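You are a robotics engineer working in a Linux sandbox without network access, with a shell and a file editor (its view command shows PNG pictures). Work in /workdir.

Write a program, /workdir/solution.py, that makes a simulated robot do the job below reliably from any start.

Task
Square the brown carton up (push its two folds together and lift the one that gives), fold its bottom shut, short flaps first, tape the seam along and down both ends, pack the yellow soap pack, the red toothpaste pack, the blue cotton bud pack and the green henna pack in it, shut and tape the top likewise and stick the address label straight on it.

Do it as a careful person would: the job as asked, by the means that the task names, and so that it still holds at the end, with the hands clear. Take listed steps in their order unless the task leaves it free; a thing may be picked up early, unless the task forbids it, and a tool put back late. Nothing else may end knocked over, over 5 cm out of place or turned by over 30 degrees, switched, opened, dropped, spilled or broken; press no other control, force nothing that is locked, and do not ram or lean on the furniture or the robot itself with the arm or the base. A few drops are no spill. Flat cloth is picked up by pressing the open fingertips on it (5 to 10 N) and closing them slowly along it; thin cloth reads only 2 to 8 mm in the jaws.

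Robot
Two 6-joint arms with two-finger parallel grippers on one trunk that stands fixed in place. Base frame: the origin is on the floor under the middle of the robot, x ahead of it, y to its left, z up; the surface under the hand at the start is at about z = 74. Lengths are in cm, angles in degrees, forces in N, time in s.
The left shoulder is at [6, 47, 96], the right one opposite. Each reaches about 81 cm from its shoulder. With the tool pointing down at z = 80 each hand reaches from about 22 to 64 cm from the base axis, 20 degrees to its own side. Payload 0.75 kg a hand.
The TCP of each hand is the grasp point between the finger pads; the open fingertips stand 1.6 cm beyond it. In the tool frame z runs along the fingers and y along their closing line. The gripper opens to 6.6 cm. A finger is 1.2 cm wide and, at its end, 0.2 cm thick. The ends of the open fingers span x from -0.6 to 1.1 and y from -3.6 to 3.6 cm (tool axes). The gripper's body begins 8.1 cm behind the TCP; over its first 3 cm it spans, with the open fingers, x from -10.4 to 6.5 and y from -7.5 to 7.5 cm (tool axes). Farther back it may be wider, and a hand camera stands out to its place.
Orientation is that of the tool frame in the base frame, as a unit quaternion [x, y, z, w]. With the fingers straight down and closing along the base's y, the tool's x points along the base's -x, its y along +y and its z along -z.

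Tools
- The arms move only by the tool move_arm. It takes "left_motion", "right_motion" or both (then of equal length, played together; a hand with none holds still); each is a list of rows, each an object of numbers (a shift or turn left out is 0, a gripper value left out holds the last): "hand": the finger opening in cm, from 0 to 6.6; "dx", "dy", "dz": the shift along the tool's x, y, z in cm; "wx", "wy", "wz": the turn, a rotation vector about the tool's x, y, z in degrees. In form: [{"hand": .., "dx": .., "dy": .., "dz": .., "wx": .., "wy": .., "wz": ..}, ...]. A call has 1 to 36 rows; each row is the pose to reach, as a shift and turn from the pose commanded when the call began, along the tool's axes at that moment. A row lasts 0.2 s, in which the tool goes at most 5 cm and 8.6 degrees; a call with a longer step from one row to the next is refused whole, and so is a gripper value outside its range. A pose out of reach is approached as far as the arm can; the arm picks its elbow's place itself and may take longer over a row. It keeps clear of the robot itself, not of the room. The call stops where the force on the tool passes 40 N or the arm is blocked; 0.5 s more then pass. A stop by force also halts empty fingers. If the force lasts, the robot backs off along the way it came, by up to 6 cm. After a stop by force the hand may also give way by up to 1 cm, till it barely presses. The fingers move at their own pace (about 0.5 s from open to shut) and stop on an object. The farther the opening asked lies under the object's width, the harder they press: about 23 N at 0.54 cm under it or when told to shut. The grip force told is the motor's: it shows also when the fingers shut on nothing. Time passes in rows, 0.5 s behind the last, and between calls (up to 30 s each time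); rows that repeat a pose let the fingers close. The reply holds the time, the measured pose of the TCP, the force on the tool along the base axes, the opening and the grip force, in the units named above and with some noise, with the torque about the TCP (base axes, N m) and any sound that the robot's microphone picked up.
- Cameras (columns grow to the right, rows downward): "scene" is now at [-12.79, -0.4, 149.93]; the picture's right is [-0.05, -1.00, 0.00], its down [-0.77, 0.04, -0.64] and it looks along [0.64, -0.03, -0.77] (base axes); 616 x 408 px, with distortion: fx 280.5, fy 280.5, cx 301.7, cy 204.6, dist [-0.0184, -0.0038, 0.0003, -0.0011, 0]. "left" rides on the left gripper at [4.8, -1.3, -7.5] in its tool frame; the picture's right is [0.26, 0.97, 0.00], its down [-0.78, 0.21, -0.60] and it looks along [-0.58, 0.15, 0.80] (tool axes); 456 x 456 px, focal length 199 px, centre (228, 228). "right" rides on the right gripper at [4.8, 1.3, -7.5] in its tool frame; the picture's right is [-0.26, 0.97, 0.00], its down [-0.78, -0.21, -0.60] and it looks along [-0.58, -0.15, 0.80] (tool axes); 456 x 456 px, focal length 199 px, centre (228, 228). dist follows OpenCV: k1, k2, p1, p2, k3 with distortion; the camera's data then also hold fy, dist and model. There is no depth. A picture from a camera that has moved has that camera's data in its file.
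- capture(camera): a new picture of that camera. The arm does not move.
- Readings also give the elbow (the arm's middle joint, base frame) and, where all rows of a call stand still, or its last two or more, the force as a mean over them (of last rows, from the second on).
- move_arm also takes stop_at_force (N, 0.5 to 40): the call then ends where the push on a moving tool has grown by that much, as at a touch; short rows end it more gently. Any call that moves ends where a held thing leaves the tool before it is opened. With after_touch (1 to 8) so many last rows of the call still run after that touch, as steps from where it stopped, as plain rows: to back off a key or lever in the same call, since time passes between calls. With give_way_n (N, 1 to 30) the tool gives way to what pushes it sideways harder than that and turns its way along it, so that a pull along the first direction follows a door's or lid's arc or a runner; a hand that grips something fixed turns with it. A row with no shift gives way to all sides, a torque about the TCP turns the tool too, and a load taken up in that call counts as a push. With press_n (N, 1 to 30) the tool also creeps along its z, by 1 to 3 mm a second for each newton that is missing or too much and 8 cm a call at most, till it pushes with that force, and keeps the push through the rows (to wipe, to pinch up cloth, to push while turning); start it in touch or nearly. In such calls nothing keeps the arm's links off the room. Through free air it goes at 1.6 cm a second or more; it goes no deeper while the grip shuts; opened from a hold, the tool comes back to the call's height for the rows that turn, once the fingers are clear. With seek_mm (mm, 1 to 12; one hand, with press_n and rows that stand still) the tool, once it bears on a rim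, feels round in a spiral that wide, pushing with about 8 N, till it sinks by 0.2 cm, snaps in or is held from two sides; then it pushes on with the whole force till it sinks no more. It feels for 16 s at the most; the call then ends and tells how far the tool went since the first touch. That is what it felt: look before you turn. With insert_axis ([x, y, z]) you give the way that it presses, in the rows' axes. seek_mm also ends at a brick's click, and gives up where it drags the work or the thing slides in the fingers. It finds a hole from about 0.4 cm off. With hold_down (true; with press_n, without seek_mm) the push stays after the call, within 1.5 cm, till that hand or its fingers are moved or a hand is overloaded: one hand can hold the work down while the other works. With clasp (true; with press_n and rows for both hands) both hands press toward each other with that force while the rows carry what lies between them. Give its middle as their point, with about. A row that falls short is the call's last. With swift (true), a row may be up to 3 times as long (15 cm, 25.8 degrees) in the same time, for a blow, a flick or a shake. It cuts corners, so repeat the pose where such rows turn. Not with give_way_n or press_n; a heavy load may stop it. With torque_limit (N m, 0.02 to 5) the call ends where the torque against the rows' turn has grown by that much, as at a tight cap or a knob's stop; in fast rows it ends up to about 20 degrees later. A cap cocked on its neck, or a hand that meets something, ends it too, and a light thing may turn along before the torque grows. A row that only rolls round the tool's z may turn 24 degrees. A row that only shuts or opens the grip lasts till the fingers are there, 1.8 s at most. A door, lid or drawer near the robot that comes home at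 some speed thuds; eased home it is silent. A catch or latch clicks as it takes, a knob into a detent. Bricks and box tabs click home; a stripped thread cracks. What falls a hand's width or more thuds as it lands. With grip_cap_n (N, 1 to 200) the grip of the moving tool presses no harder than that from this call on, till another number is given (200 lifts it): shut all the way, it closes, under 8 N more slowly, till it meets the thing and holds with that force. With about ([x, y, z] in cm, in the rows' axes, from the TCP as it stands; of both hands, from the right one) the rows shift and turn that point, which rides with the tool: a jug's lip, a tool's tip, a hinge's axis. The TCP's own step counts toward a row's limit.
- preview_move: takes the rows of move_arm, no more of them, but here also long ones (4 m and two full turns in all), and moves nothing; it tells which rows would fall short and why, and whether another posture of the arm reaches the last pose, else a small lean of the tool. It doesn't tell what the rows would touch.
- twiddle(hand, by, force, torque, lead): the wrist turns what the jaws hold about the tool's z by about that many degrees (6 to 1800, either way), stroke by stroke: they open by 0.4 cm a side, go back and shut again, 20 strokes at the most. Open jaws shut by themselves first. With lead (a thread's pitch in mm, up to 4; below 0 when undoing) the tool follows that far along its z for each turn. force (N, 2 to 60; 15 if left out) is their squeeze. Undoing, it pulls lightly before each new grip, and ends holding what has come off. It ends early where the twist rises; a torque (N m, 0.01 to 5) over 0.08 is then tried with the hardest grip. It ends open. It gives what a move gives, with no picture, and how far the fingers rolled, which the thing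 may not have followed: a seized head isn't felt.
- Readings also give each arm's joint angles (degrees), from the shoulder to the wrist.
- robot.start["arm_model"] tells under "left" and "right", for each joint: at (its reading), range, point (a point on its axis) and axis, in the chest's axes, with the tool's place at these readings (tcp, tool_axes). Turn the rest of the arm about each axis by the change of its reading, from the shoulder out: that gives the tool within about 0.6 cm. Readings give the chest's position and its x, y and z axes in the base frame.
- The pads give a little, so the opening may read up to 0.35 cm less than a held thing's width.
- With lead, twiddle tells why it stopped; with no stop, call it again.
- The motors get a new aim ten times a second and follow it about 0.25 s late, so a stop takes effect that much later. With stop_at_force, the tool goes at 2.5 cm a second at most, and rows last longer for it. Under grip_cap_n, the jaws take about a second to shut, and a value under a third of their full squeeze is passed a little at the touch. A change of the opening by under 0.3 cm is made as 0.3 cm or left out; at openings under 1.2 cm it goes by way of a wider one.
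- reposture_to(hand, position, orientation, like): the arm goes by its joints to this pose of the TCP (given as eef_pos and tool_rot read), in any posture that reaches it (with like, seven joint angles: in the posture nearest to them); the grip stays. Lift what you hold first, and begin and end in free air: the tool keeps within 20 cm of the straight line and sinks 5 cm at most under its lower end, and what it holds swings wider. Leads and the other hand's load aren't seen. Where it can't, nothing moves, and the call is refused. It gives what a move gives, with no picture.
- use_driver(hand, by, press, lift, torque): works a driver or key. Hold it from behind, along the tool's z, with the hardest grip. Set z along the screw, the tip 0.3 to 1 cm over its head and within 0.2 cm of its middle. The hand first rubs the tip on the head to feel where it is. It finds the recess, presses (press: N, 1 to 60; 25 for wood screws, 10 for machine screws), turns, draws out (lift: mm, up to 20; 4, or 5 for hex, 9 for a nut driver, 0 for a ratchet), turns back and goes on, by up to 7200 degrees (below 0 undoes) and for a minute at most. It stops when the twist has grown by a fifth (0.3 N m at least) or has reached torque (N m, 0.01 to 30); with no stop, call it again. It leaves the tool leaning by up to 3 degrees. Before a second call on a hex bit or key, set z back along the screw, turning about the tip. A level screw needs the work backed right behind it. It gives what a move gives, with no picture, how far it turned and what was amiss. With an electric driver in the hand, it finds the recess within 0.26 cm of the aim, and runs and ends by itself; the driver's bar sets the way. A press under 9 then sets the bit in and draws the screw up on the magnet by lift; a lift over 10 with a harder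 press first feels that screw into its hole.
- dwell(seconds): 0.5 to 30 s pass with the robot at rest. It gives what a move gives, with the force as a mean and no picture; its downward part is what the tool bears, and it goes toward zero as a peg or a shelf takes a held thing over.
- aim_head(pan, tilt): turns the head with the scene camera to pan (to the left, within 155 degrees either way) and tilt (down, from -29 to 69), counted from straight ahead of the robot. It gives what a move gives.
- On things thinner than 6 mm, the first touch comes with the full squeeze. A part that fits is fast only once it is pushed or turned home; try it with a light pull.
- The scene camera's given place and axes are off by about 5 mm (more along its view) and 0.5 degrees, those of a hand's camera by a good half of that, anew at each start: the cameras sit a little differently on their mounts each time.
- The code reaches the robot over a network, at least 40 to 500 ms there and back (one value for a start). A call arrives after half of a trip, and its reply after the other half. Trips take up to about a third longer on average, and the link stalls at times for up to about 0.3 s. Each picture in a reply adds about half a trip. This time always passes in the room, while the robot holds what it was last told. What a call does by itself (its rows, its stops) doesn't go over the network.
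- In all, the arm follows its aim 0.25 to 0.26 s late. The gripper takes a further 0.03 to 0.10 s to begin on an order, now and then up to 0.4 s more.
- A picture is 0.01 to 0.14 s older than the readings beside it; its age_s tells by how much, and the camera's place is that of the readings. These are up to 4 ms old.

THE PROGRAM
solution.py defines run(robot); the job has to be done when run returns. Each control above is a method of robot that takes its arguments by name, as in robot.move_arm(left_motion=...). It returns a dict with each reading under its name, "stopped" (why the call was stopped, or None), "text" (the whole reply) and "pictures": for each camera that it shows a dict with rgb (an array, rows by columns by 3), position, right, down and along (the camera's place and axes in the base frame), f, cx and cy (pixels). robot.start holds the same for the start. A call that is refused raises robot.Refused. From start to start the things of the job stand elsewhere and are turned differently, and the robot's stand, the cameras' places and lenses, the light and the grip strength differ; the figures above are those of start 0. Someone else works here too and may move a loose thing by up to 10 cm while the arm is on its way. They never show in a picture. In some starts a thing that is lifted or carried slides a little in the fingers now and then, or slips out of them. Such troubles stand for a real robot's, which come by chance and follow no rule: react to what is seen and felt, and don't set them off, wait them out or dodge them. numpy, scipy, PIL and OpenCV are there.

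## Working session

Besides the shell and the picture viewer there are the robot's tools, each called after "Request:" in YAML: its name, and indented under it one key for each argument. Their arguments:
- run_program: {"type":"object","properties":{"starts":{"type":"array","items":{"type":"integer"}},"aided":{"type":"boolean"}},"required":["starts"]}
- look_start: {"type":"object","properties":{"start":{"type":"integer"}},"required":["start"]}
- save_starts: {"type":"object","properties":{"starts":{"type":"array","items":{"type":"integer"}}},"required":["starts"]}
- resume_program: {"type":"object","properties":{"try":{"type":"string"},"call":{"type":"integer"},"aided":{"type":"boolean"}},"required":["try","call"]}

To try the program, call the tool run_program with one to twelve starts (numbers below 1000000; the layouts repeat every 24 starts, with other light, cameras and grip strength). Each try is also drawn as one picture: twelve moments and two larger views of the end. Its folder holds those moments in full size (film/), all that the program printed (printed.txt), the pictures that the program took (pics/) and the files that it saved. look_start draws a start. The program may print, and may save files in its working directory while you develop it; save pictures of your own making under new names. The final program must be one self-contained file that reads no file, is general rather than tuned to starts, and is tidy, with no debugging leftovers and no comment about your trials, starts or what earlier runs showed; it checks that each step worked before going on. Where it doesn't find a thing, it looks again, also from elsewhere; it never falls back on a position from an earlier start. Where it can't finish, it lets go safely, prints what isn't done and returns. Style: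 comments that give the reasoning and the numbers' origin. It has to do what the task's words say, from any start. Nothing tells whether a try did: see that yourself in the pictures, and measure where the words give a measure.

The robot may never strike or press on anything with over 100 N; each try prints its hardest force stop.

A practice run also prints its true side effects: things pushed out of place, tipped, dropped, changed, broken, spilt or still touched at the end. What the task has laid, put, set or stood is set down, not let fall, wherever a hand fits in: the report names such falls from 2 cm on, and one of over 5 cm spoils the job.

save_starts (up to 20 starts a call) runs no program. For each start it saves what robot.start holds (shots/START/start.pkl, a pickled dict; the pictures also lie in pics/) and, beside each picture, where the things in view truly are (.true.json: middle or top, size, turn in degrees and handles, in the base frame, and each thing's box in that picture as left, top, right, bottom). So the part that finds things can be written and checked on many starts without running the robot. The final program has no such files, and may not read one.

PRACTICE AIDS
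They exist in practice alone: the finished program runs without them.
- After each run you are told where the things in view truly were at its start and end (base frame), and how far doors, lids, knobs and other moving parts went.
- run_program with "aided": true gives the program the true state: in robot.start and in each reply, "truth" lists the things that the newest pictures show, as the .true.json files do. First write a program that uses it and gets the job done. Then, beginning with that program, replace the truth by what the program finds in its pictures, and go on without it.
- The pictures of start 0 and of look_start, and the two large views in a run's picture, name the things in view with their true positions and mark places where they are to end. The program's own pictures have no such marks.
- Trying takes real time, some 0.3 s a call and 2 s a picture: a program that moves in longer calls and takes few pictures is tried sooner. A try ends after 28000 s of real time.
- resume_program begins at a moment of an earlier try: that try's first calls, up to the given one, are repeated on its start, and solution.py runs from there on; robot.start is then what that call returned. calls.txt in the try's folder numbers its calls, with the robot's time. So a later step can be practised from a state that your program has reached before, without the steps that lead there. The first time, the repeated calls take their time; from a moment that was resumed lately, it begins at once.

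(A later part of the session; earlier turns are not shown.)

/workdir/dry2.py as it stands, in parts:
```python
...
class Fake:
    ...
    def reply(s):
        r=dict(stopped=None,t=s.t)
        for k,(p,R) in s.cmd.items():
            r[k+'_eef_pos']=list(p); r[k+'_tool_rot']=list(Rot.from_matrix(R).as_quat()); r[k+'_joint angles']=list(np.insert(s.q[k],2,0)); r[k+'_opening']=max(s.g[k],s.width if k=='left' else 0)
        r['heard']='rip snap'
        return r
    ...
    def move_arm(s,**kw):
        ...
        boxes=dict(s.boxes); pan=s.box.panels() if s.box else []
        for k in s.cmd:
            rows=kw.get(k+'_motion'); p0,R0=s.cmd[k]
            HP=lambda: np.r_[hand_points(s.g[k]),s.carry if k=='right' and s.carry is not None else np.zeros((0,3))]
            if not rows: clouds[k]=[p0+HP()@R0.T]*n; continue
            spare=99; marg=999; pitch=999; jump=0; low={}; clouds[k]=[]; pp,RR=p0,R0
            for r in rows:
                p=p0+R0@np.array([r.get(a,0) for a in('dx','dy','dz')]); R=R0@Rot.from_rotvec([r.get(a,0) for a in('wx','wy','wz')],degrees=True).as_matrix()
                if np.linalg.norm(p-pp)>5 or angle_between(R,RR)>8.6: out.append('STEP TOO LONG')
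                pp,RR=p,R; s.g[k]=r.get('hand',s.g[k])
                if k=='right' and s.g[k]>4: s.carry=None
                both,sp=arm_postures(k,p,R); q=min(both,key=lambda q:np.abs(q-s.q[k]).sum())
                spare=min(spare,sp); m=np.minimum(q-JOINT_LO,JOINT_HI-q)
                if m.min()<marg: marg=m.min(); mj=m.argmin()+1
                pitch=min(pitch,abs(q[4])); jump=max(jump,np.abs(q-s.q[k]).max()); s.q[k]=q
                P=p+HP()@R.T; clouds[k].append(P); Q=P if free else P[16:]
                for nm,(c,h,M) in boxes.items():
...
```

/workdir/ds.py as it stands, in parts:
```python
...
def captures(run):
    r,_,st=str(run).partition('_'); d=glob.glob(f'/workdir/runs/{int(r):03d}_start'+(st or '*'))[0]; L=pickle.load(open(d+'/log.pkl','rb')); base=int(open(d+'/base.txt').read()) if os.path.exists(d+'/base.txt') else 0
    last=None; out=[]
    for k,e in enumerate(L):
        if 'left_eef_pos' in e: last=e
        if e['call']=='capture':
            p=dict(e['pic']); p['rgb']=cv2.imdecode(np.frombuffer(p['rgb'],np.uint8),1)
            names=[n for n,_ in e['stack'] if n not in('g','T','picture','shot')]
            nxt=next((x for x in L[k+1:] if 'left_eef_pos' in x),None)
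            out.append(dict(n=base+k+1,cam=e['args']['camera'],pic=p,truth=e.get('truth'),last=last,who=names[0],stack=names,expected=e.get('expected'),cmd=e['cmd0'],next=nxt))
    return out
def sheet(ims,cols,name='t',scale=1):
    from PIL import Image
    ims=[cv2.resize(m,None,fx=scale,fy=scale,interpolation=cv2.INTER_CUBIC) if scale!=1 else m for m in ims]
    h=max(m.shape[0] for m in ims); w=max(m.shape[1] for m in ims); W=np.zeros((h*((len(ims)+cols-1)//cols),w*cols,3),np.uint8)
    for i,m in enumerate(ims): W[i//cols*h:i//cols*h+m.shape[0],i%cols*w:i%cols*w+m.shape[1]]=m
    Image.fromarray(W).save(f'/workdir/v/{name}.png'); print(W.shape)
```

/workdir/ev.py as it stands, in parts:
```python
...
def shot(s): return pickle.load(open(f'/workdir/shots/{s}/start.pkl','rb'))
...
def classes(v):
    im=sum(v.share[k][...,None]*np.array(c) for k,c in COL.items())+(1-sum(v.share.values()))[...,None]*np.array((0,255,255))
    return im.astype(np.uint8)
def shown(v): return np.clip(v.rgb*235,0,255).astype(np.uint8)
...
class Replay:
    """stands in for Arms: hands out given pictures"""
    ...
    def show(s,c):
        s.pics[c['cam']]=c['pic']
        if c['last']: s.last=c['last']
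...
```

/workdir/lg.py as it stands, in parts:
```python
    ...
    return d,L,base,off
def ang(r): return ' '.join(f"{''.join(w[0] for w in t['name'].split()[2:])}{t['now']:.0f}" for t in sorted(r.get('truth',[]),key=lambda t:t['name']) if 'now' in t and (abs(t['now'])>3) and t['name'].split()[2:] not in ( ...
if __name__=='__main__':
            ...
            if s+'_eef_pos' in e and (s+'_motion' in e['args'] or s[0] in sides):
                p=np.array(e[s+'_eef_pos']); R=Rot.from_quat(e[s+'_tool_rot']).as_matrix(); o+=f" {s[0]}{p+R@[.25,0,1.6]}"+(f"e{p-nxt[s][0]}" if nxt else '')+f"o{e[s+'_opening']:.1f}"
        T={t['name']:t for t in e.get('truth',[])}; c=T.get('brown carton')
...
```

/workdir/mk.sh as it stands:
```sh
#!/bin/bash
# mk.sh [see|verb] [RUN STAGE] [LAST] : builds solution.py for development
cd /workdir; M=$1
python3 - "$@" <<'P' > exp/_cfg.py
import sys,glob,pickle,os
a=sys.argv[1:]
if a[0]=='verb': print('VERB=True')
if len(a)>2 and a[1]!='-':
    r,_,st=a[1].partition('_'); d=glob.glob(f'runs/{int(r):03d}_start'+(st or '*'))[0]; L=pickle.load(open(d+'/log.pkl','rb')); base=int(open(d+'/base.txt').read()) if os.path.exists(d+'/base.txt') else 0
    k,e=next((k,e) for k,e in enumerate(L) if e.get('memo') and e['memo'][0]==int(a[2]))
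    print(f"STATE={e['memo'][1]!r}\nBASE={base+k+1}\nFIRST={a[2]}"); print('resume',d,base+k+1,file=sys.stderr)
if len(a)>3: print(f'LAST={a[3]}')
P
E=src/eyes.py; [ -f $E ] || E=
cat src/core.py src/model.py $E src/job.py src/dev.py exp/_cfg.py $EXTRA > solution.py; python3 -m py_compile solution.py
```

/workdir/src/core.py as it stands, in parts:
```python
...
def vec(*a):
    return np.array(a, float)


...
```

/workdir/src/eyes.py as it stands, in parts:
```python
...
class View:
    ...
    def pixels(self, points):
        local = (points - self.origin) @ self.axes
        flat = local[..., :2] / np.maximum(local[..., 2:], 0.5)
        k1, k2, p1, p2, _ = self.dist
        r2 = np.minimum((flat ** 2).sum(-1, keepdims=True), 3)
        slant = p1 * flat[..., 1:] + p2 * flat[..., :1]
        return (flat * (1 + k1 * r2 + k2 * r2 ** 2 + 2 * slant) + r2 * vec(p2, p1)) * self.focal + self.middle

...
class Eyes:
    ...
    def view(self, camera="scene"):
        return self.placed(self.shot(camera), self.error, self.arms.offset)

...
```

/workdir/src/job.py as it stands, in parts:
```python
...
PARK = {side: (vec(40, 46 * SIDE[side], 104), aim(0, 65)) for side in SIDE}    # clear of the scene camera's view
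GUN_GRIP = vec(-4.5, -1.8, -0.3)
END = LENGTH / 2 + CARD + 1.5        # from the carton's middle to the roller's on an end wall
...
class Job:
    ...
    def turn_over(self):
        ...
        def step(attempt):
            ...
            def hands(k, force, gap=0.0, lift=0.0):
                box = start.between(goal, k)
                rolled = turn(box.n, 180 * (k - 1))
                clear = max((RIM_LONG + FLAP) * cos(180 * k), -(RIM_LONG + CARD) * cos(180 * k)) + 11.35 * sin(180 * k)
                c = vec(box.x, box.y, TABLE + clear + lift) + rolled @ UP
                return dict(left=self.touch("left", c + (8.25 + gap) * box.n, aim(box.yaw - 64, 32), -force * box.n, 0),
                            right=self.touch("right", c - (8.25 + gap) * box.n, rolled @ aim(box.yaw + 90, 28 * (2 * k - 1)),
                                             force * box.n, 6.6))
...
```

```bash
cd /workdir; sed -i "s/s.width if k=='left' else 0)/s.width if k=='left' else 2.1)/" dry2.py; sed -i 's/GUN_GRIP = vec(-4.5, -1.8, -0.3)/GUN_GRIP = vec(-4.3, -1.56, -0.3)/' src/job.py; ./mk.sh see; for s in 1 16; do python3 dry2.py $s | grep -v "^#" | grep -v "handle=" | cut -c1-90 | tail -n +5; done
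```

```text
   lay_strip:589 HANDS 1.5
   lay_strip:590 HANDS 1.6
      repost left dq=[ -8.   8. -14. -41. -31.  25.] lay_strip:591T
   lay_strip:592 HANDS 3.5
      repost left dq=[-12. -13.  10.  38.  27. -33.] step:613T
   put_gun_back:522 r table=0.1
      repost right dq=[  7.   0.   7.  -8. -18. -32.] step:635T
      repost right dq=[  5.   1.   5.  -6. -13. -23.] step:635T
   step:637 r m2(j6)
   step:638 r m2(j6)
   step:640 STEP TOO LONG | STEP TOO LONG | STEP TOO LONG | STEP TOO LONG | STEP TOO LONG 
      repost right dq=[-11.  -6.  -7.  25.  33. -17.] step:644T
      repost left dq=[ 10.   9.  -8. -36. -24.   4.] step:664T
      repost left dq=[  3.   3.  -3. -10.  -7.   1.] step:664T
   step:664T HANDS 3.5
      repost left dq=[-8. -8.  7. 34. 25. -2.] step:668T
      repost left dq=[-2. -3.  2. 10.  7. -1.] step:668T
   pack:700 l sp1.8
   pack:707 l sp1.5
   pack:700 l sp1.9
   pack:707 l sp1.6
      repost right dq=[  7.   5.   9. -21. -30.  10.] step:392T
      repost right dq=[ -6.   1. -14.  21.  32. -12.] step:399T
   fold_top_short_flaps:441T r CARTON=2.3
      repost right dq=[ -3. -16.  27. -20. -32.  19.] fold_long_flaps:427T
   fold_long_flaps:427T l CARTON=1.9
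      repost left dq=[-15.   7.  -9. -19. -35.   1.] fold_long_flaps:427T
      repost left dq=[ -9. -14.  12.  32.  30. -24.] step:464T
      repost right dq=[-15.  -1. -10.  33.  29. -27.] step:464T
   lay_strip:589 HANDS 2.1
   lay_strip:590 HANDS 2.2
      repost left dq=[-11.   9. -21. -37. -35.  10.] lay_strip:591T
   lay_strip:592 HANDS 3.6
      repost left dq=[-12. -15.   8.  35.  24. -29.] step:613T
   put_gun_back:522 r table=0.1
      repost right dq=[ 15.   1.  11. -35. -29.  30.] step:392T
   step:394 r jmp21
      repost left dq=[-2. -1.  0. -4.  2.  5.] step:399T
      repost right dq=[ -4.  -8.   2.  31.  30. -18.] step:399T
      repost right dq=[   3.   21.   36.   15. -103.   82.] label:730
time 900.8000000000001
   step:370 l sp1.6
   step:371 l sp1.6
   fold_long_flaps:427T l sp1.7
   fold_long_flaps:429 HANDS 2.3
   step:462 HANDS 3.3
   lay_strip:586T r sp1.7
   tape_far_wall:544 r sp1.5
   tape_far_wall:549 r sp1.5
   tape_far_wall:552 r sp1.7
   tape_far_wall:553 r sp1.0
   lay_strip:588 r sp1.5
   lay_strip:589 HANDS 1.4
   lay_strip:590 HANDS 1.4
   lay_strip:591T l CARTON=2.3
   lay_strip:592 HANDS 3.6
   put_gun_back:522 r table=0.1
      repost right dq=[  6.   1.   6.  -8. -18. -32.] step:635T
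      repost right dq=[  5.   1.   5.  -7. -13. -23.] step:635T
   step:637 r m3(j6)
   step:638 r m3(j6)
   step:640 STEP TOO LONG | STEP TOO LONG | STEP TOO LONG | STEP TOO LONG | STEP TOO LONG 
      repost right dq=[-10.  -6.  -3.  22.  28. -15.] step:644T
      repost left dq=[  9.   9.  -9. -35. -24.   3.] step:664T
   step:664T HANDS 3.6
      repost left dq=[-8. -8.  8. 34. 25. -1.] step:668T
      repost left dq=[-2. -3.  2. 10.  7. -0.] step:668T
   pack:707 l sp1.8
   pack:707 l sp2.0
      repost right dq=[  8.   6.   7. -21. -30.  11.] step:392T
      repost right dq=[ -6.  -0. -13.  21.  32. -12.] step:399T
   fold_top_short_flaps:441T r CARTON=2.2
      repost right dq=[ -3. -15.  27. -18. -31.  17.] fold_long_flaps:427T
   fold_long_flaps:427T l CARTON=1.8
      repost left dq=[-15.  10. -14. -23. -37.   6.] fold_long_flaps:427T
      repost left dq=[ -9. -16.  15.  32.  30. -24.] step:464T
      repost right dq=[-14.  -2.  -9.  33.  29. -26.] step:464T
   lay_strip:589 HANDS 2.0
   lay_strip:590 HANDS 2.1
      repost left dq=[ -8.   9. -20. -36. -30.  16.] lay_strip:591T
   lay_strip:592 HANDS 3.6
      repost left dq=[-11. -16.  11.  35.  25. -28.] step:613T
      repost left dq=[-3. -5.  3. 10.  7. -8.] step:613T
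   put_gun_back:522 r table=0.1
      repost right dq=[ 14.   2.  10. -35. -29.  30.] step:392T
   step:394 r jmp20
      repost left dq=[-2. -1.  0. -4.  2.  5.] step:399T
      repost right dq=[ -4.  -8.   2.  31.  30. -18.] step:399T
      repost right dq=[  -5.   26.   29.    0. -100.   88.] label:730
time 899.4000000000002
```

```bash
cd /workdir; sed -i 's/rolled @ aim(box.yaw + 90, 28 \* (2 \* k - 1)),/turn(box.n, 10) @ rolled @ aim(box.yaw + 90, 28 * (2 * k - 1)),/' src/job.py; sed -i "s/if np.linalg.norm(p-pp)>5 or angle_between(R,RR)>8.6:/if max(np.linalg.norm(p-pp)\/5,angle_between(R,RR)\/8.6)>(3 if kw.get('swift') else 1):/" dry2.py; ./mk.sh see; for s in 1 16 13; do python3 dry2.py $s 5 | sed -n '/^#5/,$p'; done
```

```text
#5 turning it over @130 t=364
      repost right dq=[  6.   1.   6. -11. -19. -28.] step:635T
      repost right dq=[  4.   1.   4.  -7. -11. -16.] step:635T
      repost right dq=[ -9.  -6.  -5.  25.  32. -20.] step:644T
time 403.4
#5 turning it over @126 t=357
      repost right dq=[  6.   1.   6. -12. -19. -29.] step:635T
      repost right dq=[  3.   1.   3.  -5.  -9. -13.] step:635T
   step:640 r jmp21
      repost right dq=[ -9.  -7.  -3.  26.  31. -21.] step:644T
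time 397.0000000000001
#5 turning it over @132 t=370
      repost right dq=[  6.   1.   6. -11. -19. -28.] step:635T
      repost right dq=[  4.   1.   4.  -7. -11. -16.] step:635T
      repost right dq=[ -9.  -6.  -5.  25.  32. -20.] step:644T
time 409.79999999999995
```

Request:
run_program:
  starts: [1,11,16]
  aided: true

```text
start 1: the program ran to its end; ended at 898 s after 427 calls; force stops 0; side effects: none; picture: runs/068_start1/film.png
truly, at the start (base frame, cm): brown carton middle [45.1, 6.3, 74.2], turned -80.0 degrees; yellow soap pack middle [42.9, 26.1, 76.4], turned 0.0 degrees; brown carton inside top [41.0, 5.6, 81.8], turned -80.0 degrees; red toothpaste pack middle [45.2, 35.1, 76.4], turned 0.0 degrees; blue cotton bud pack middle [60.4, 35.2, 76.6], turned 0.0 degrees; green henna pack middle [57.9, 26.2, 76.5], turned 0.0 degrees; address label middle [53.6, -48.1, 82.3], turned -96.0 degrees; beige parts board middle [51.4, 30.1, 74.4], turned -90.0 degrees; brown carton left wall middle [44.5, 9.8, 74.8], turned to 2.0 degrees (shut 90.0, open 0.0); brown carton left bottom flap middle [36.4, 8.4, 74.8], turned to 0.0 degrees (shut 90.0, open 0.0); brown carton left top flap middle [52.7, 11.2, 74.8], turned to 0.0 degrees (shut 90.0, open 0.0); brown carton back bottom flap middle [39.2, -9.9, 75.1], turned to 0.0 degrees (shut 90.0, open 0.0); brown carton front bottom flap middle [36.6, 4.8, 74.2], turned to 0.0 degrees (shut 90.0, open 0.0); brown carton front top flap middle [53.6, 7.8, 74.2], turned to 0.0 degrees (shut 90.0, open 0.0); brown carton back wall middle [47.7, -8.5, 75.1], turned to 178.0 degrees (shut 90.0, open 0.0); brown carton back top flap middle [56.2, -7.0, 75.1], turned to 0.0 degrees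 (shut 90.0, open 0.0)
truly, at the end (base frame, cm): brown carton middle [41.9, -15.9, 79.0], turned -180.0 degrees; yellow soap pack middle [39.5, -5.2, 76.2], turned 1.0 degrees; brown carton inside top [41.9, -8.2, 74.8], turned -180.0 degrees; red toothpaste pack middle [39.3, -11.9, 76.3], turned -1.0 degrees; blue cotton bud pack middle [39.5, -4.6, 79.6], turned -3.0 degrees; green henna pack middle [39.1, -11.5, 79.6], turned -1.0 degrees; address label middle [40.5, -12.3, 84.0], turned -90.0 degrees; red tape gun middle [52.1, -33.5, 77.7], turned -6.0 degrees; black parts board middle [50.9, -40.8, 74.4], turned -96.0 degrees; label feeder middle [56.2, -48.4, 78.5], turned -96.0 degrees; brown carton front top flap middle [41.9, -12.1, 83.8], turned to 90.3 degrees (shut 90.0, open 0.0); beige parts board middle [51.4, 30.1, 74.4], turned -90.0 degrees; brown carton right top flap middle [34.2, -8.1, 83.4], turned to 90.0 degrees (shut 90.0, open 0.0); brown carton left top flap middle [49.0, -8.4, 82.5], turned to 103.9 degrees (shut 90.0, open 0.0); brown carton front bottom flap middle [41.9, -12.1, 74.2], turned to 90.0 degrees (shut 90.0, open 0.0); brown carton right wall middle [30.4, -8.2, 79.0], turned to 87.4 degrees (shut 90.0, open 0.0)
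truly, parts that move: brown carton left wall turns from 90 (shut) to 0 (open) degrees: 2 at the start, 2 to 135 on the way, 87.4 at the end; brown carton left bottom flap turns from 90 (shut) to 0 (open) degrees: 0 at the start, 0 to 172 on the way, 89.7 at the end; brown carton left top flap turns from 90 (shut) to 0 (open) degrees: 0 at the start, 0 to 172 on the way, 103.9 at the end; brown carton back bottom flap turns from 90 (shut) to 0 (open) degrees: 0 at the start, 0 to 90.8 on the way, 90 at the end; brown carton front bottom flap turns from 90 (shut) to 0 (open) degrees: 0 at the start, 0 to 90.7 on the way, 90 at the end; brown carton front top flap turns from 90 (shut) to 0 (open) degrees: 0 at the start, -99.5 to 90.7 on the way, 90.3 at the end; brown carton back wall turns from 90 (shut) to 0 (open) degrees: 178 at the start, 45 to 178 on the way, 92.6 at the end; brown carton back top flap turns from 90 (shut) to 0 (open) degrees: 0 at the start, -101.7 to 90.4 on the way, 90.1 at the end
#0 finding the carton @0 t=0
   cal 11 0.90 [ 0.1  0.4 -0.3 -1.7 -0.8 -4.9] [ 0.7  0.3 -0.4 -1.1 -2.7  0. ]
   blue cott off [ 0.6  1.1 -0. ] 14
#1 squaring the carton up @44 t=88
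   lyi 38.5,5.1 y-90 c4 f0/0/0/0
   lyi 38.5,5.0 y-91 c25 f0/0/0/0 [0.5 0.4]
   lyi 38.0,-5.8 y-91 c90 f0/0/0/0 [0.5 0.3]
#2 standing it bottom up @87 t=173
   bot 38.3,-4.8 y-91 c91 f0/0/0/0 [0.9 0.2]
#3 folding the bottom's s @102 t=208
   bot 39.0,-11.3 y-31 c87 f104/103/0/0 [0.6 0.3]
#4 shutting and taping th @114 t=239
   bot 39.2,-11.4 y-31 c87 f95/95/54/53 [0.7 0.1]
   red tape  off [1.1 0.2 0. ] 0
   red tape  off [1.  0.2 0. ] 1
   bot 39.1,-11.5 y-30 c87 f90/90/90/90 TRUE bot 38.5,-11.9 y-31 c87 f90/106/90/91 t0
#5 turning it over @168 t=386
   upr 37.0,-2.5 y-18 c92 f0/0/0/0 [0.3 0.4]
#6 packing @184 t=420
   upr 36.8,-2.7 y-18 c93 f0/0/-51/-51 [0.4 0.3]
   upr 36.9,-2.7 y-18 c93 f0/0/-51/-51 [0.5 0.2]
   upr 37.0,-2.8 y-18 c92 f0/0/-51/-51 [0.6 0.1]
   blue cott off [ 0.6  1.1 -0. ] 12
   upr 37.0,-2.8 y-17 c93 f0/0/-51/-51 [0.6 0.2]
   upr 37.0,-2.7 y-17 c92 f0/0/-51/-51 [0.6 0.3]
   upr 37.0,-2.8 y-17 c92 f0/0/-51/-51 [0.5 0.3]
#7 shutting and taping th @290 t=581
   upr 38.7,-11.7 y-32 c92 f0/0/-51/-51 [0.7 0.1]
   upr 39.5,-10.5 y-33 c95 f95/95/48/49 [0.4 0.4]
   red tape  off [1.2 0.2 0. ] 1
   red tape  off [1.1 0.2 0. ] 1
   upr 39.6,-10.5 y-33 c94 f90/90/90/90 TRUE upr 39.0,-10.9 y-33 c93 f90/104/90/90 t0
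#8 moving it for the labe @383 t=811
   upr 41.7,-7.8 y0 c94 f90/90/90/90 TRUE upr 41.4,-8.0 y1 c90 f90/104/90/90 t0
#9 sticking the label on @398 t=841
   address l off [1.2 0.2 0. ] -0
   upr 42.0,-7.8 y0 c93 f90/80/87/90 TRUE upr 41.5,-8.2 y0 c93 f90/104/87/90 t0

start 11: the program ran to its end; ended at 494 s after 239 calls; force stops 0; side effects: none; picture: runs/068_start11/film.png
truly, at the start (base frame, cm): brown carton middle [37.0, 5.7, 74.2], turned -87.0 degrees; yellow soap pack middle [31.5, 25.5, 76.4], turned -1.0 degrees; brown carton inside top [32.8, 5.5, 81.8], turned -87.0 degrees; red toothpaste pack middle [34.0, 34.4, 76.4], turned -1.0 degrees; blue cotton bud pack middle [49.2, 34.1, 76.6], turned -1.0 degrees; green henna pack middle [46.5, 25.2, 76.5], turned -1.0 degrees; address label middle [44.4, -47.0, 82.3], turned -92.0 degrees; brown carton back wall middle [37.8, -9.3, 75.1], turned to 178.0 degrees (shut 90.0, open 0.0); brown carton back bottom flap middle [29.2, -9.7, 75.1], turned to 0.0 degrees (shut 90.0, open 0.0); brown carton back top flap middle [46.4, -8.8, 75.1], turned to 0.0 degrees (shut 90.0, open 0.0); brown carton front bottom flap middle [28.4, 5.3, 74.2], turned to 0.0 degrees (shut 90.0, open 0.0); beige parts board middle [40.1, 29.3, 74.4], turned -91.0 degrees; brown carton left wall middle [36.9, 9.2, 74.8], turned to 2.0 degrees (shut 90.0, open 0.0); brown carton left bottom flap middle [28.6, 8.8, 74.8], turned to 0.0 degrees (shut 90.0, open 0.0); brown carton front top flap middle [45.7, 6.1, 74.2], turned to 0.0 degrees (shut 90.0, open 0.0); brown carton left top flap middle [45.1, 9.6, 74.8], turned to 0.0 degrees (shut 90.0, open 0.0)
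truly, at the end (base frame, cm): brown carton middle [35.9, -10.6, 79.0], turned 164.0 degrees; yellow soap pack middle [32.1, 30.4, 76.4], turned 3.0 degrees; brown carton inside top [38.0, -3.2, 74.8], turned 164.0 degrees; red toothpaste pack middle [34.6, 38.9, 76.4], turned 0.0 degrees; blue cotton bud pack middle [49.8, 38.7, 76.6], turned -1.0 degrees; green henna pack middle [47.2, 29.8, 76.5], turned -1.0 degrees; address label middle [44.4, -47.0, 82.3], turned -92.0 degrees; label feeder middle [47.0, -47.1, 78.5], turned -92.0 degrees; red tape gun middle [41.6, -33.1, 77.7], turned -2.0 degrees; black parts board middle [41.2, -39.9, 74.4], turned -92.0 degrees; beige parts board middle [40.7, 33.9, 74.4], turned -91.0 degrees; yellow t-shirt middle [62.5, 52.7, 77.4], its own corners (two of the hem, then the upper outer ends) [[58.4, 50.8, 74.5], [62.1, 50.4, 74.6], [68.4, 44.6, 74.5], [62.6, 58.9, 77.9]], the middle of its top edge [67.2, 54.9, 74.6], 19% lying open; white wash tub middle [62.4, 51.6, 78.0], turned -93.0 degrees; brown carton front top flap middle [35.1, -13.4, 86.3], turned to -49.8 degrees (shut 90.0, open 0.0); brown carton back top flap middle [40.7, 7.1, 86.3], turned to -49.5 degrees (shut 90.0, open 0.0); brown carton left top flap middle [48.7, -6.2, 87.2], turned to 0.5 degrees (shut 90.0, open 0.0)
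truly, parts that move: brown carton back wall turns from 90 (shut) to 0 (open) degrees: 178 at the start, 45 to 178 on the way, 91 at the end; brown carton back bottom flap turns from 90 (shut) to 0 (open) degrees: 0 at the start, 0 to 91.3 on the way, 91.1 at the end; brown carton back top flap turns from 90 (shut) to 0 (open) degrees: 0 at the start, -99.3 to 7.9 on the way, -49.5 at the end; brown carton front bottom flap turns from 90 (shut) to 0 (open) degrees: 0 at the start, 0 to 91 on the way, 90.9 at the end; brown carton left wall turns from 90 (shut) to 0 (open) degrees: 2 at the start, 2 to 135 on the way, 89 at the end; brown carton left bottom flap turns from 90 (shut) to 0 (open) degrees: 0 at the start, 0 to 172 on the way, 103.5 at the end; brown carton front top flap turns from 90 (shut) to 0 (open) degrees: 0 at the start, -100 to 1.7 on the way, -49.8 at the end; brown carton left top flap turns from 90 (shut) to 0 (open) degrees: 0 at the start, 0 to 0.6 on the way, 0.5 at the end
#0 finding the carton @0 t=0
   cal 11 0.82 [ 0.1 -0.   0.1 -0.9  1.9 -0.3] [-1.1 -0.4  0.5  3.4  1.   1.3]
   blue cott off [-0.3  1.  -0. ] 13
#1 squaring the carton up @44 t=83
   lyi 34.2,4.8 y-90 c2 f0/0/0/0
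   lyi 34.4,4.9 y-90 c24 f0/0/0/0 [-0.6  0.4]
   lyi 35.2,13.0 y-92 c28 f0/0/0/0 [-0.6  0.4]
   lyi 34.4,1.1 y-92 c89 f0/0/0/0 [-0.7  0.4]
#2 standing it bottom up @107 t=203
   bot 38.3,-4.9 y-94 c92 f0/0/0/0 [-0.3  0.2]
#3 folding the bottom's s @122 t=237
   bot 39.5,-11.3 y-34 c89 f105/107/0/0 [-0.4  0.3]
#4 shutting and taping th @136 t=268
   bot 39.4,-11.0 y-34 c89 f95/95/54/54 [-0.7  0.3]
   bot 39.7,-11.4 y-34 c89 f90/90/90/90 [-0.4  0.2]
#5 turning it over @190 t=410
   upr 37.2,-2.8 y-15 c91 f0/0/0/0 [-0.9  0.3]
#6 packing @206 t=442
   upr 37.4,-2.8 y-16 c91 f0/0/-48/-50 [-0.6  0.4]
   yellow soap pack: NONE
   yellow soap pack: NONE
   yellow soap pack: NONE
   yellow soap pack: NONE
FAILED the soap is not to be found from close by

start 16: the program ran to its end; ended at 559 s after 267 calls; force stops 0; side effects: none; picture: runs/068_start16/film.png
truly, at the start (base frame, cm): brown carton middle [48.8, 4.1, 74.2], turned -100.0 degrees; yellow soap pack middle [49.5, 27.4, 76.4], turned 86.0 degrees; brown carton inside top [44.6, 4.8, 81.8], turned -100.0 degrees; red toothpaste pack middle [40.7, 30.4, 76.4], turned 86.0 degrees; blue cotton bud pack middle [41.8, 45.5, 76.6], turned 86.0 degrees; green henna pack middle [50.6, 42.4, 76.5], turned 86.0 degrees; address label middle [57.4, -49.4, 82.3], turned -93.0 degrees; brown carton back bottom flap middle [37.8, -9.2, 75.1], turned to 0.0 degrees (shut 90.0, open 0.0); brown carton front bottom flap middle [40.3, 5.6, 74.2], turned to 0.0 degrees (shut 90.0, open 0.0); brown carton back wall middle [46.3, -10.6, 75.1], turned to 178.0 degrees (shut 90.0, open 0.0); brown carton left bottom flap middle [41.2, 9.0, 74.8], turned to 0.0 degrees (shut 90.0, open 0.0); beige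 parts board middle [46.1, 36.2, 74.4], turned -4.0 degrees; brown carton left wall middle [49.4, 7.6, 74.8], turned to 2.0 degrees (shut 90.0, open 0.0); brown carton back top flap middle [54.8, -12.1, 75.1], turned to 0.0 degrees (shut 90.0, open 0.0); brown carton front top flap middle [57.3, 2.7, 74.2], turned to 0.0 degrees (shut 90.0, open 0.0); brown carton left top flap middle [57.5, 6.2, 74.8], turned to 0.0 degrees (shut 90.0, open 0.0)
truly, at the end (base frame, cm): brown carton middle [38.4, -7.8, 79.0], turned 161.0 degrees; yellow soap pack middle [39.5, 2.9, 76.3], turned 155.0 degrees; brown carton inside top [40.9, -0.5, 74.8], turned 161.0 degrees; red toothpaste pack middle [37.3, -3.2, 76.4], turned 161.0 degrees; blue cotton bud pack middle [42.0, 48.8, 76.6], turned 88.0 degrees; green henna pack middle [50.9, 45.9, 76.5], turned 87.0 degrees; address label middle [57.4, -49.4, 82.3], turned -93.0 degrees; label feeder middle [60.0, -49.5, 78.5], turned -93.0 degrees; black parts board middle [54.2, -42.3, 74.4], turned -93.0 degrees; red tape gun middle [54.9, -35.6, 77.7], turned -3.0 degrees; brown carton front top flap middle [37.4, -10.6, 86.2], turned to -51.1 degrees (shut 90.0, open 0.0); beige parts board middle [46.6, 39.7, 74.4], turned -2.0 degrees
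truly, parts that move: brown carton back bottom flap turns from 90 (shut) to 0 (open) degrees: 0 at the start, 0 to 90.9 on the way, 90.3 at the end; brown carton front bottom flap turns from 90 (shut) to 0 (open) degrees: 0 at the start, 0 to 90.9 on the way, 90.4 at the end; brown carton back wall turns from 90 (shut) to 0 (open) degrees: 178 at the start, 45 to 178 on the way, 91.9 at the end; brown carton left bottom flap turns from 90 (shut) to 0 (open) degrees: 0 at the start, 0 to 172 on the way, 91.3 at the end; brown carton left wall turns from 90 (shut) to 0 (open) degrees: 2 at the start, 2 to 135 on the way, 88.1 at the end; brown carton back top flap turns from 90 (shut) to 0 (open) degrees: 0 at the start, -102.7 to 1.8 on the way, -51.5 at the end; brown carton front top flap turns from 90 (shut) to 0 (open) degrees: 0 at the start, -102 to 1.8 on the way, -51.1 at the end; brown carton left top flap turns from 90 (shut) to 0 (open) degrees: 0 at the start, -0.3 to 0 on the way, -0.1 at the end
#0 finding the carton @0 t=0
   cal 11 0.86 [-0.5 -0.1 -0.1  2.   1.1  0.2] [ 1.1  0.5 -0.  -4.4  1.3 -0.9]
#1 squaring the carton up @44 t=87
   lyi 41.3,4.3 y-90 c2 f0/0/0/0
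   lyi 41.6,4.8 y-91 c24 f0/0/0/0 [-0.2 -0.3]
   lyi 42.6,13.2 y-94 c27 f0/0/0/0 [-0.4 -0.2]
   lyi 40.6,1.4 y-94 c91 f0/0/0/0 [-0.7 -0.4]
#2 standing it bottom up @105 t=212
   bot 39.8,-4.5 y-93 c92 f0/0/0/0 [-0.9 -0.2]
#3 folding the bottom's s @120 t=246
   bot 42.3,-11.4 y-35 c89 f104/105/0/0 [-0.3 -0.3]
#4 shutting and taping th @134 t=279
   bot 42.6,-11.4 y-35 c88 f95/95/53/54 [-0.3 -0.5]
   bot 42.7,-11.6 y-35 c88 f90/90/90/90 [-0.2 -0.4]
#5 turning it over @190 t=428
   upr 40.0,-0.8 y-18 c93 f0/0/0/0 [-0.9 -0.3]
#6 packing @206 t=461
   upr 40.2,-0.8 y-19 c93 f0/0/-51/-52 [-0.4 -0.3]
   upr 40.0,-0.8 y-19 c93 f0/0/-51/-52 [-0.6 -0.3]
   upr 40.2,-0.8 y-19 c93 f0/0/-51/-52 [-0.4 -0.3]
   blue cotton bud pack: NONE
   blue cotton bud pack: NONE
   blue cotton bud pack: NONE
FAILED the cotton buds is not to be seen
```

View /workdir/runs/068_start1/film.png

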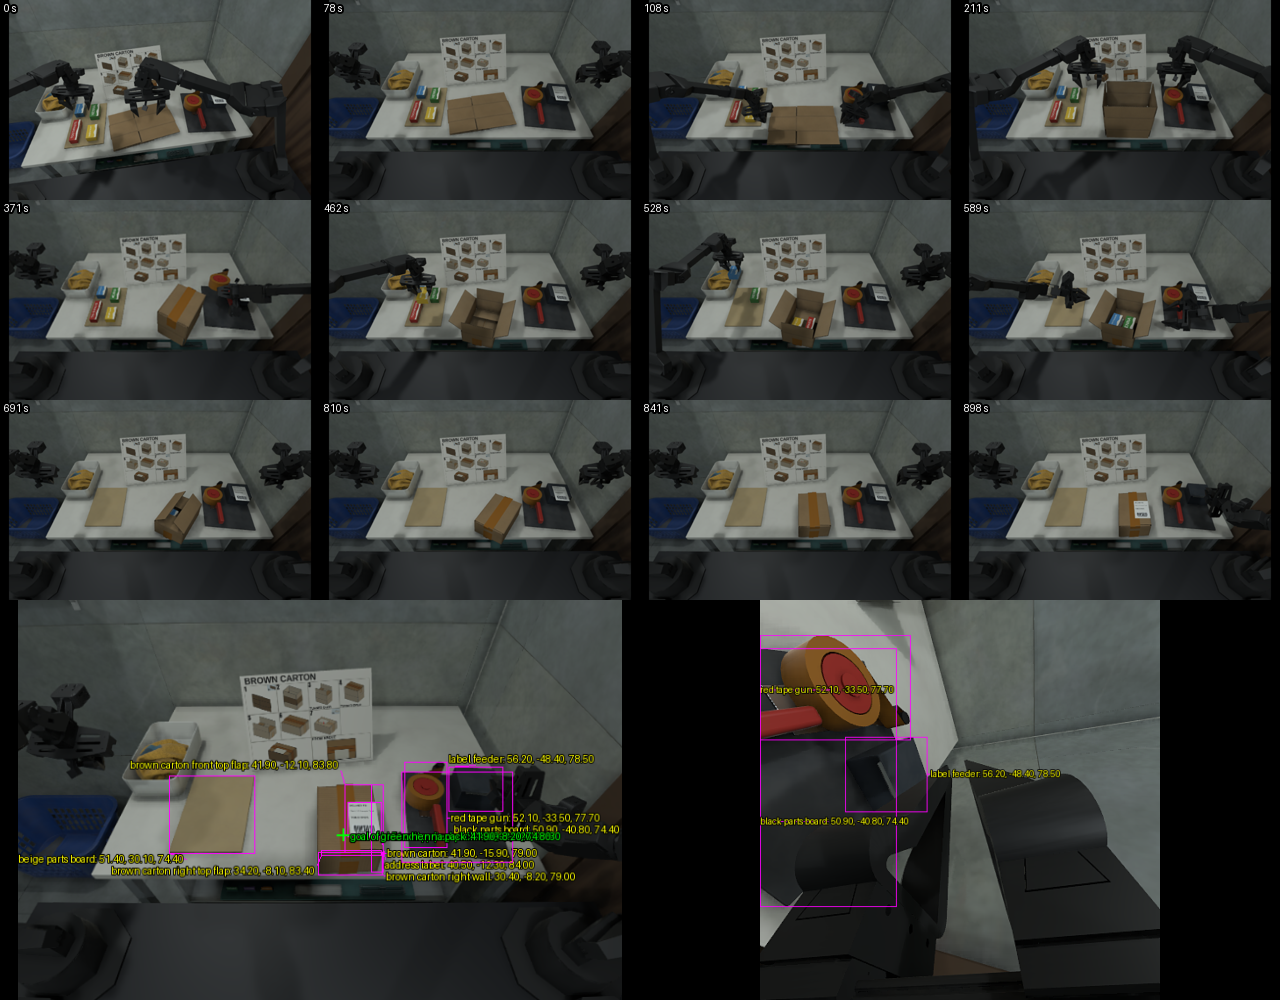

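```bash
cd /workdir; cp -r src src_068; python3 - <<'E'
s=open('lg.py').read()
s=s.replace("p=np.array(e[s+'_eef_pos']); R=Rot.from_quat(e[s+'_tool_rot']).as_matrix();","p,R=tpose(e,s);")
s=s.replace("def ang(r)","_G={}; exec(open('/workdir/src/core.py').read(),_G)\ndef tpose(e,s):\n    p=np.array(e[s+'_eef_pos']); R=Rot.from_quat(e[s+'_tool_rot']).as_matrix()\n    if not e.get('offset'): return p,R\n    return _G['arm_chain'](s,_G['posture'](s,p,R,near=np.delete(e[s+'_joint angles'],2),margin=-20)+e['offset'][s])[:2]\ndef ang(r)")
open('lg.py','w').write(s)
E
python3 lg.py 68_11 70 86 a | cut -c1-190
```

```text
70 view:-134 scene C[35.0, 4.6, 74.2]y-90t0 lw26
71 overbend:296  l[34.4 16.6 75.1]e[0.  0.1 0. ]o0.0 r[ 34.7 -18.3  78.9]e[0.2 0.1 0.1]o6.0 C[35.0, 4.9, 74.2]y-90t0 lw23
72 overbend:315  l[34.4 16.2 75.2]e[0.2 0.1 0.1]o0.0 r[ 34.6 -15.7  81.2]e[ 0.1 -0.2 -0.2]o4.0 C[35.0, 5.7, 74.2]y-90t0 lw29
73 overbend:315  l[34.7 14.3 75.4]e[0.5 0.4 0.2]o0.0 r[ 34.5 -15.7  84.3]e[ 0.1 -0.4 -0.2]o4.0 C[35.2, 3.6, 74.3]y-91t1 lw42
74 overbend:315  l[35.  11.3 75.5]e[0.9 0.7 0.3]o0.0 r[ 34.6 -16.3  86.5]e[ 0.3 -0.5 -0.3]o4.1 C[35.4, 0.4, 74.6]y-91t3 lw52
75 overbend:315  l[35.7  8.5 75.5]e[1.6 1.2 0.3]o0.0 r[ 34.8 -17.3  87.9]e[ 0.8 -0.9 -0. ]o4.3 C[35.9, -2.7, 74.7]y-92t3 lw62
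76 overbend:315  l[35.9  6.4 75.5]e[1.8 1.3 0.3]o0.0 r[ 35.  -17.1  87.9]e[ 1.2 -1.3  0.3]o4.8 C[36.0, -5.1, 74.2]y-93t0 lw76
77 overbend:315  l[36.   6.4 75.5]e[1.9 1.3 0.3]o0.0 r[ 35.3 -15.6  88.2]e[ 1.4 -0.8  1.2]o4.7 C[36.1, -5.2, 74.2]y-92t0 lw84
78 overbend:304  STOP 6 (right hand): the held thing left the tool; l[34.  11.6 78.8]e[0. 0. 0.]o0.0 C[35.0, 2.8, 74.9]y-91t4 lw49
79 overbend:304  l[33.7 11.7 79.2]e[-0.3 -0.1 -0.3]o0.0 C[35.0, 2.8, 74.9]y-91t4 lw49
80 overbend:304  l[33.8 17.  91.2]e[-0.2 -0.1 -0. ]o0.0 C[35.0, 2.8, 74.9]y-91t4 lw49
81 overbend:315  r[ 34.4 -13.1  87.5]e[ 0.3 -0.1  0.5]o4.1 C[35.0, 4.5, 75.0]y-91t4 lw48
82 overbend:315  r[34.6 -9.9 86.4]e[ 0.3 -0.2  0.4]o4.1 C[35.2, 8.1, 74.6]y-91t2 lw48
83 overbend:315  r[35.8 -6.7 84.4]e[ 1.6 -0.9  1. ]o4.2 C[36.2, 12.8, 74.2]y-90t0 lw44
84 overbend:315  r[ 34.4 -10.1  87.6]e[ 0.3 -0.1  0.3]o4.1 C[35.8, 12.6, 74.2]y-93t0 lw30
85 overbend:315  r[ 34.4 -15.4  89. ]e[ 0.2 -0.1  0.3]o4.1 C[35.8, 12.6, 74.2]y-93t0 lw30
86 overbend:316  r[ 34.3 -23.7  94.8]e[ 0.  -0.3  0.2]o4.1 C[35.8, 12.6, 74.2]y-93t0 lw30
```

```bash
cd /workdir; python3 - <<'E'
s=open('ds.py').read()
s=s.replace("cmd=e['cmd0'],next=nxt)","cmd=e['cmd0'],next=nxt,offset=e.get('offset'),error=e.get('error'),white=e.get('white'))").replace("not in('g','T','picture','shot')","not in('g','T','picture','shot','view')")
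open('ds.py','w').write(s)
s=open('ev.py').read()
s+='''
def eyes_at(c,S,edge=None):
    A=Replay(shot(S)); E=Eyes(A); A.offset=dict(c['offset']); E.error=c['error']; E.white=dict(c['white']); A.show(c); E.edge=edge; return E
def chroma(v,pt,r=1):
    x,y=np.round(v.pixels(pt) if len(pt)==3 else pt).astype(int); c=v.rgb[y-r:y+r+1,x-r:x+r+1].mean((0,1))+.02; return np.round([np.log(c[0]/c[1]),np.log(c[1]/c[2]),c.mean()],2).tolist()
'''
open('ev.py','w').write(s)
E
cat > exp/v7.py <<'E'
exec(open('/workdir/ev.py').read())
ims=[]
C=[c for c in captures('68_11') if c['cam']=='left' and c['who']=='pack']
for c in C[:2]:
    v=eyes_at(c,11).view('left'); ims+=[shown(v),classes(v)]; t=next(t for t in c['truth'] if 'soap' in t['name']); print(c['white'],[chroma(v,vec(*t['centre'])+d,2) for d in ((0,1.8,1.6),(3,1.5,1.6),(-4.25,0,0))])
c=captures('68_16')[-1]; v=eyes_at(c,16).view(); ims+=[shown(v)[:,:456],classes(v)[:,:456]]; print([chroma(v,p) for p in ((60,205),(80,215),(100,240),(125,215),(50,225))],[chroma(v,vec(42,48.8,76.6)+d,0) for d in ((-1.5,0,1.8),(-2.5,0,0),(-1,2,1.8))])
sheet(ims,4,scale=.75)
E
python3 exp/v7.py
```

```text
{'scene': array([171.5, 169.7, 163.9], dtype=float32), 'left': array([191.8, 189.1, 177.4], dtype=float32), 'right': array([178. , 174.4, 165. ], dtype=float32)} [[0.05000000074505806, 0.17000000178813934, 1.149999976158142], [0.11999999731779099, 0.5600000023841858, 0.8299999833106995], [0.1899999976158142, 1.1699999570846558, 0.5099999904632568]]
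{'scene': array([171.5, 169.7, 163.9], dtype=float32), 'left': array([191.8, 189.1, 177.4], dtype=float32), 'right': array([178. , 174.4, 165. ], dtype=float32)} [[0.07000000029802322, 0.23000000417232513, 1.1299999952316284], [0.12999999523162842, 0.6000000238418579, 0.8600000143051147], [0.18000000715255737, 1.1200000047683716, 0.5600000023841858]]
[[-0.3100000023841858, -0.5600000023841858, 0.27000001072883606], [-0.44999998807907104, -0.6499999761581421, 0.25], [-0.3700000047683716, -0.5699999928474426, 0.3199999928474426], [-0.28999999165534973, -0.5299999713897705, 0.20999999344348907], [-0.23999999463558197, -0.4000000059604645, 0.28999999165534973]] [[-0.4099999964237213, -0.30000001192092896, 0.7900000214576721], [-0.25999999046325684, -0.20999999344348907, 0.5699999928474426], [-0.30000001192092896, -0.23000000417232513, 0.9300000071525574]]
(684, 1368, 3)
```

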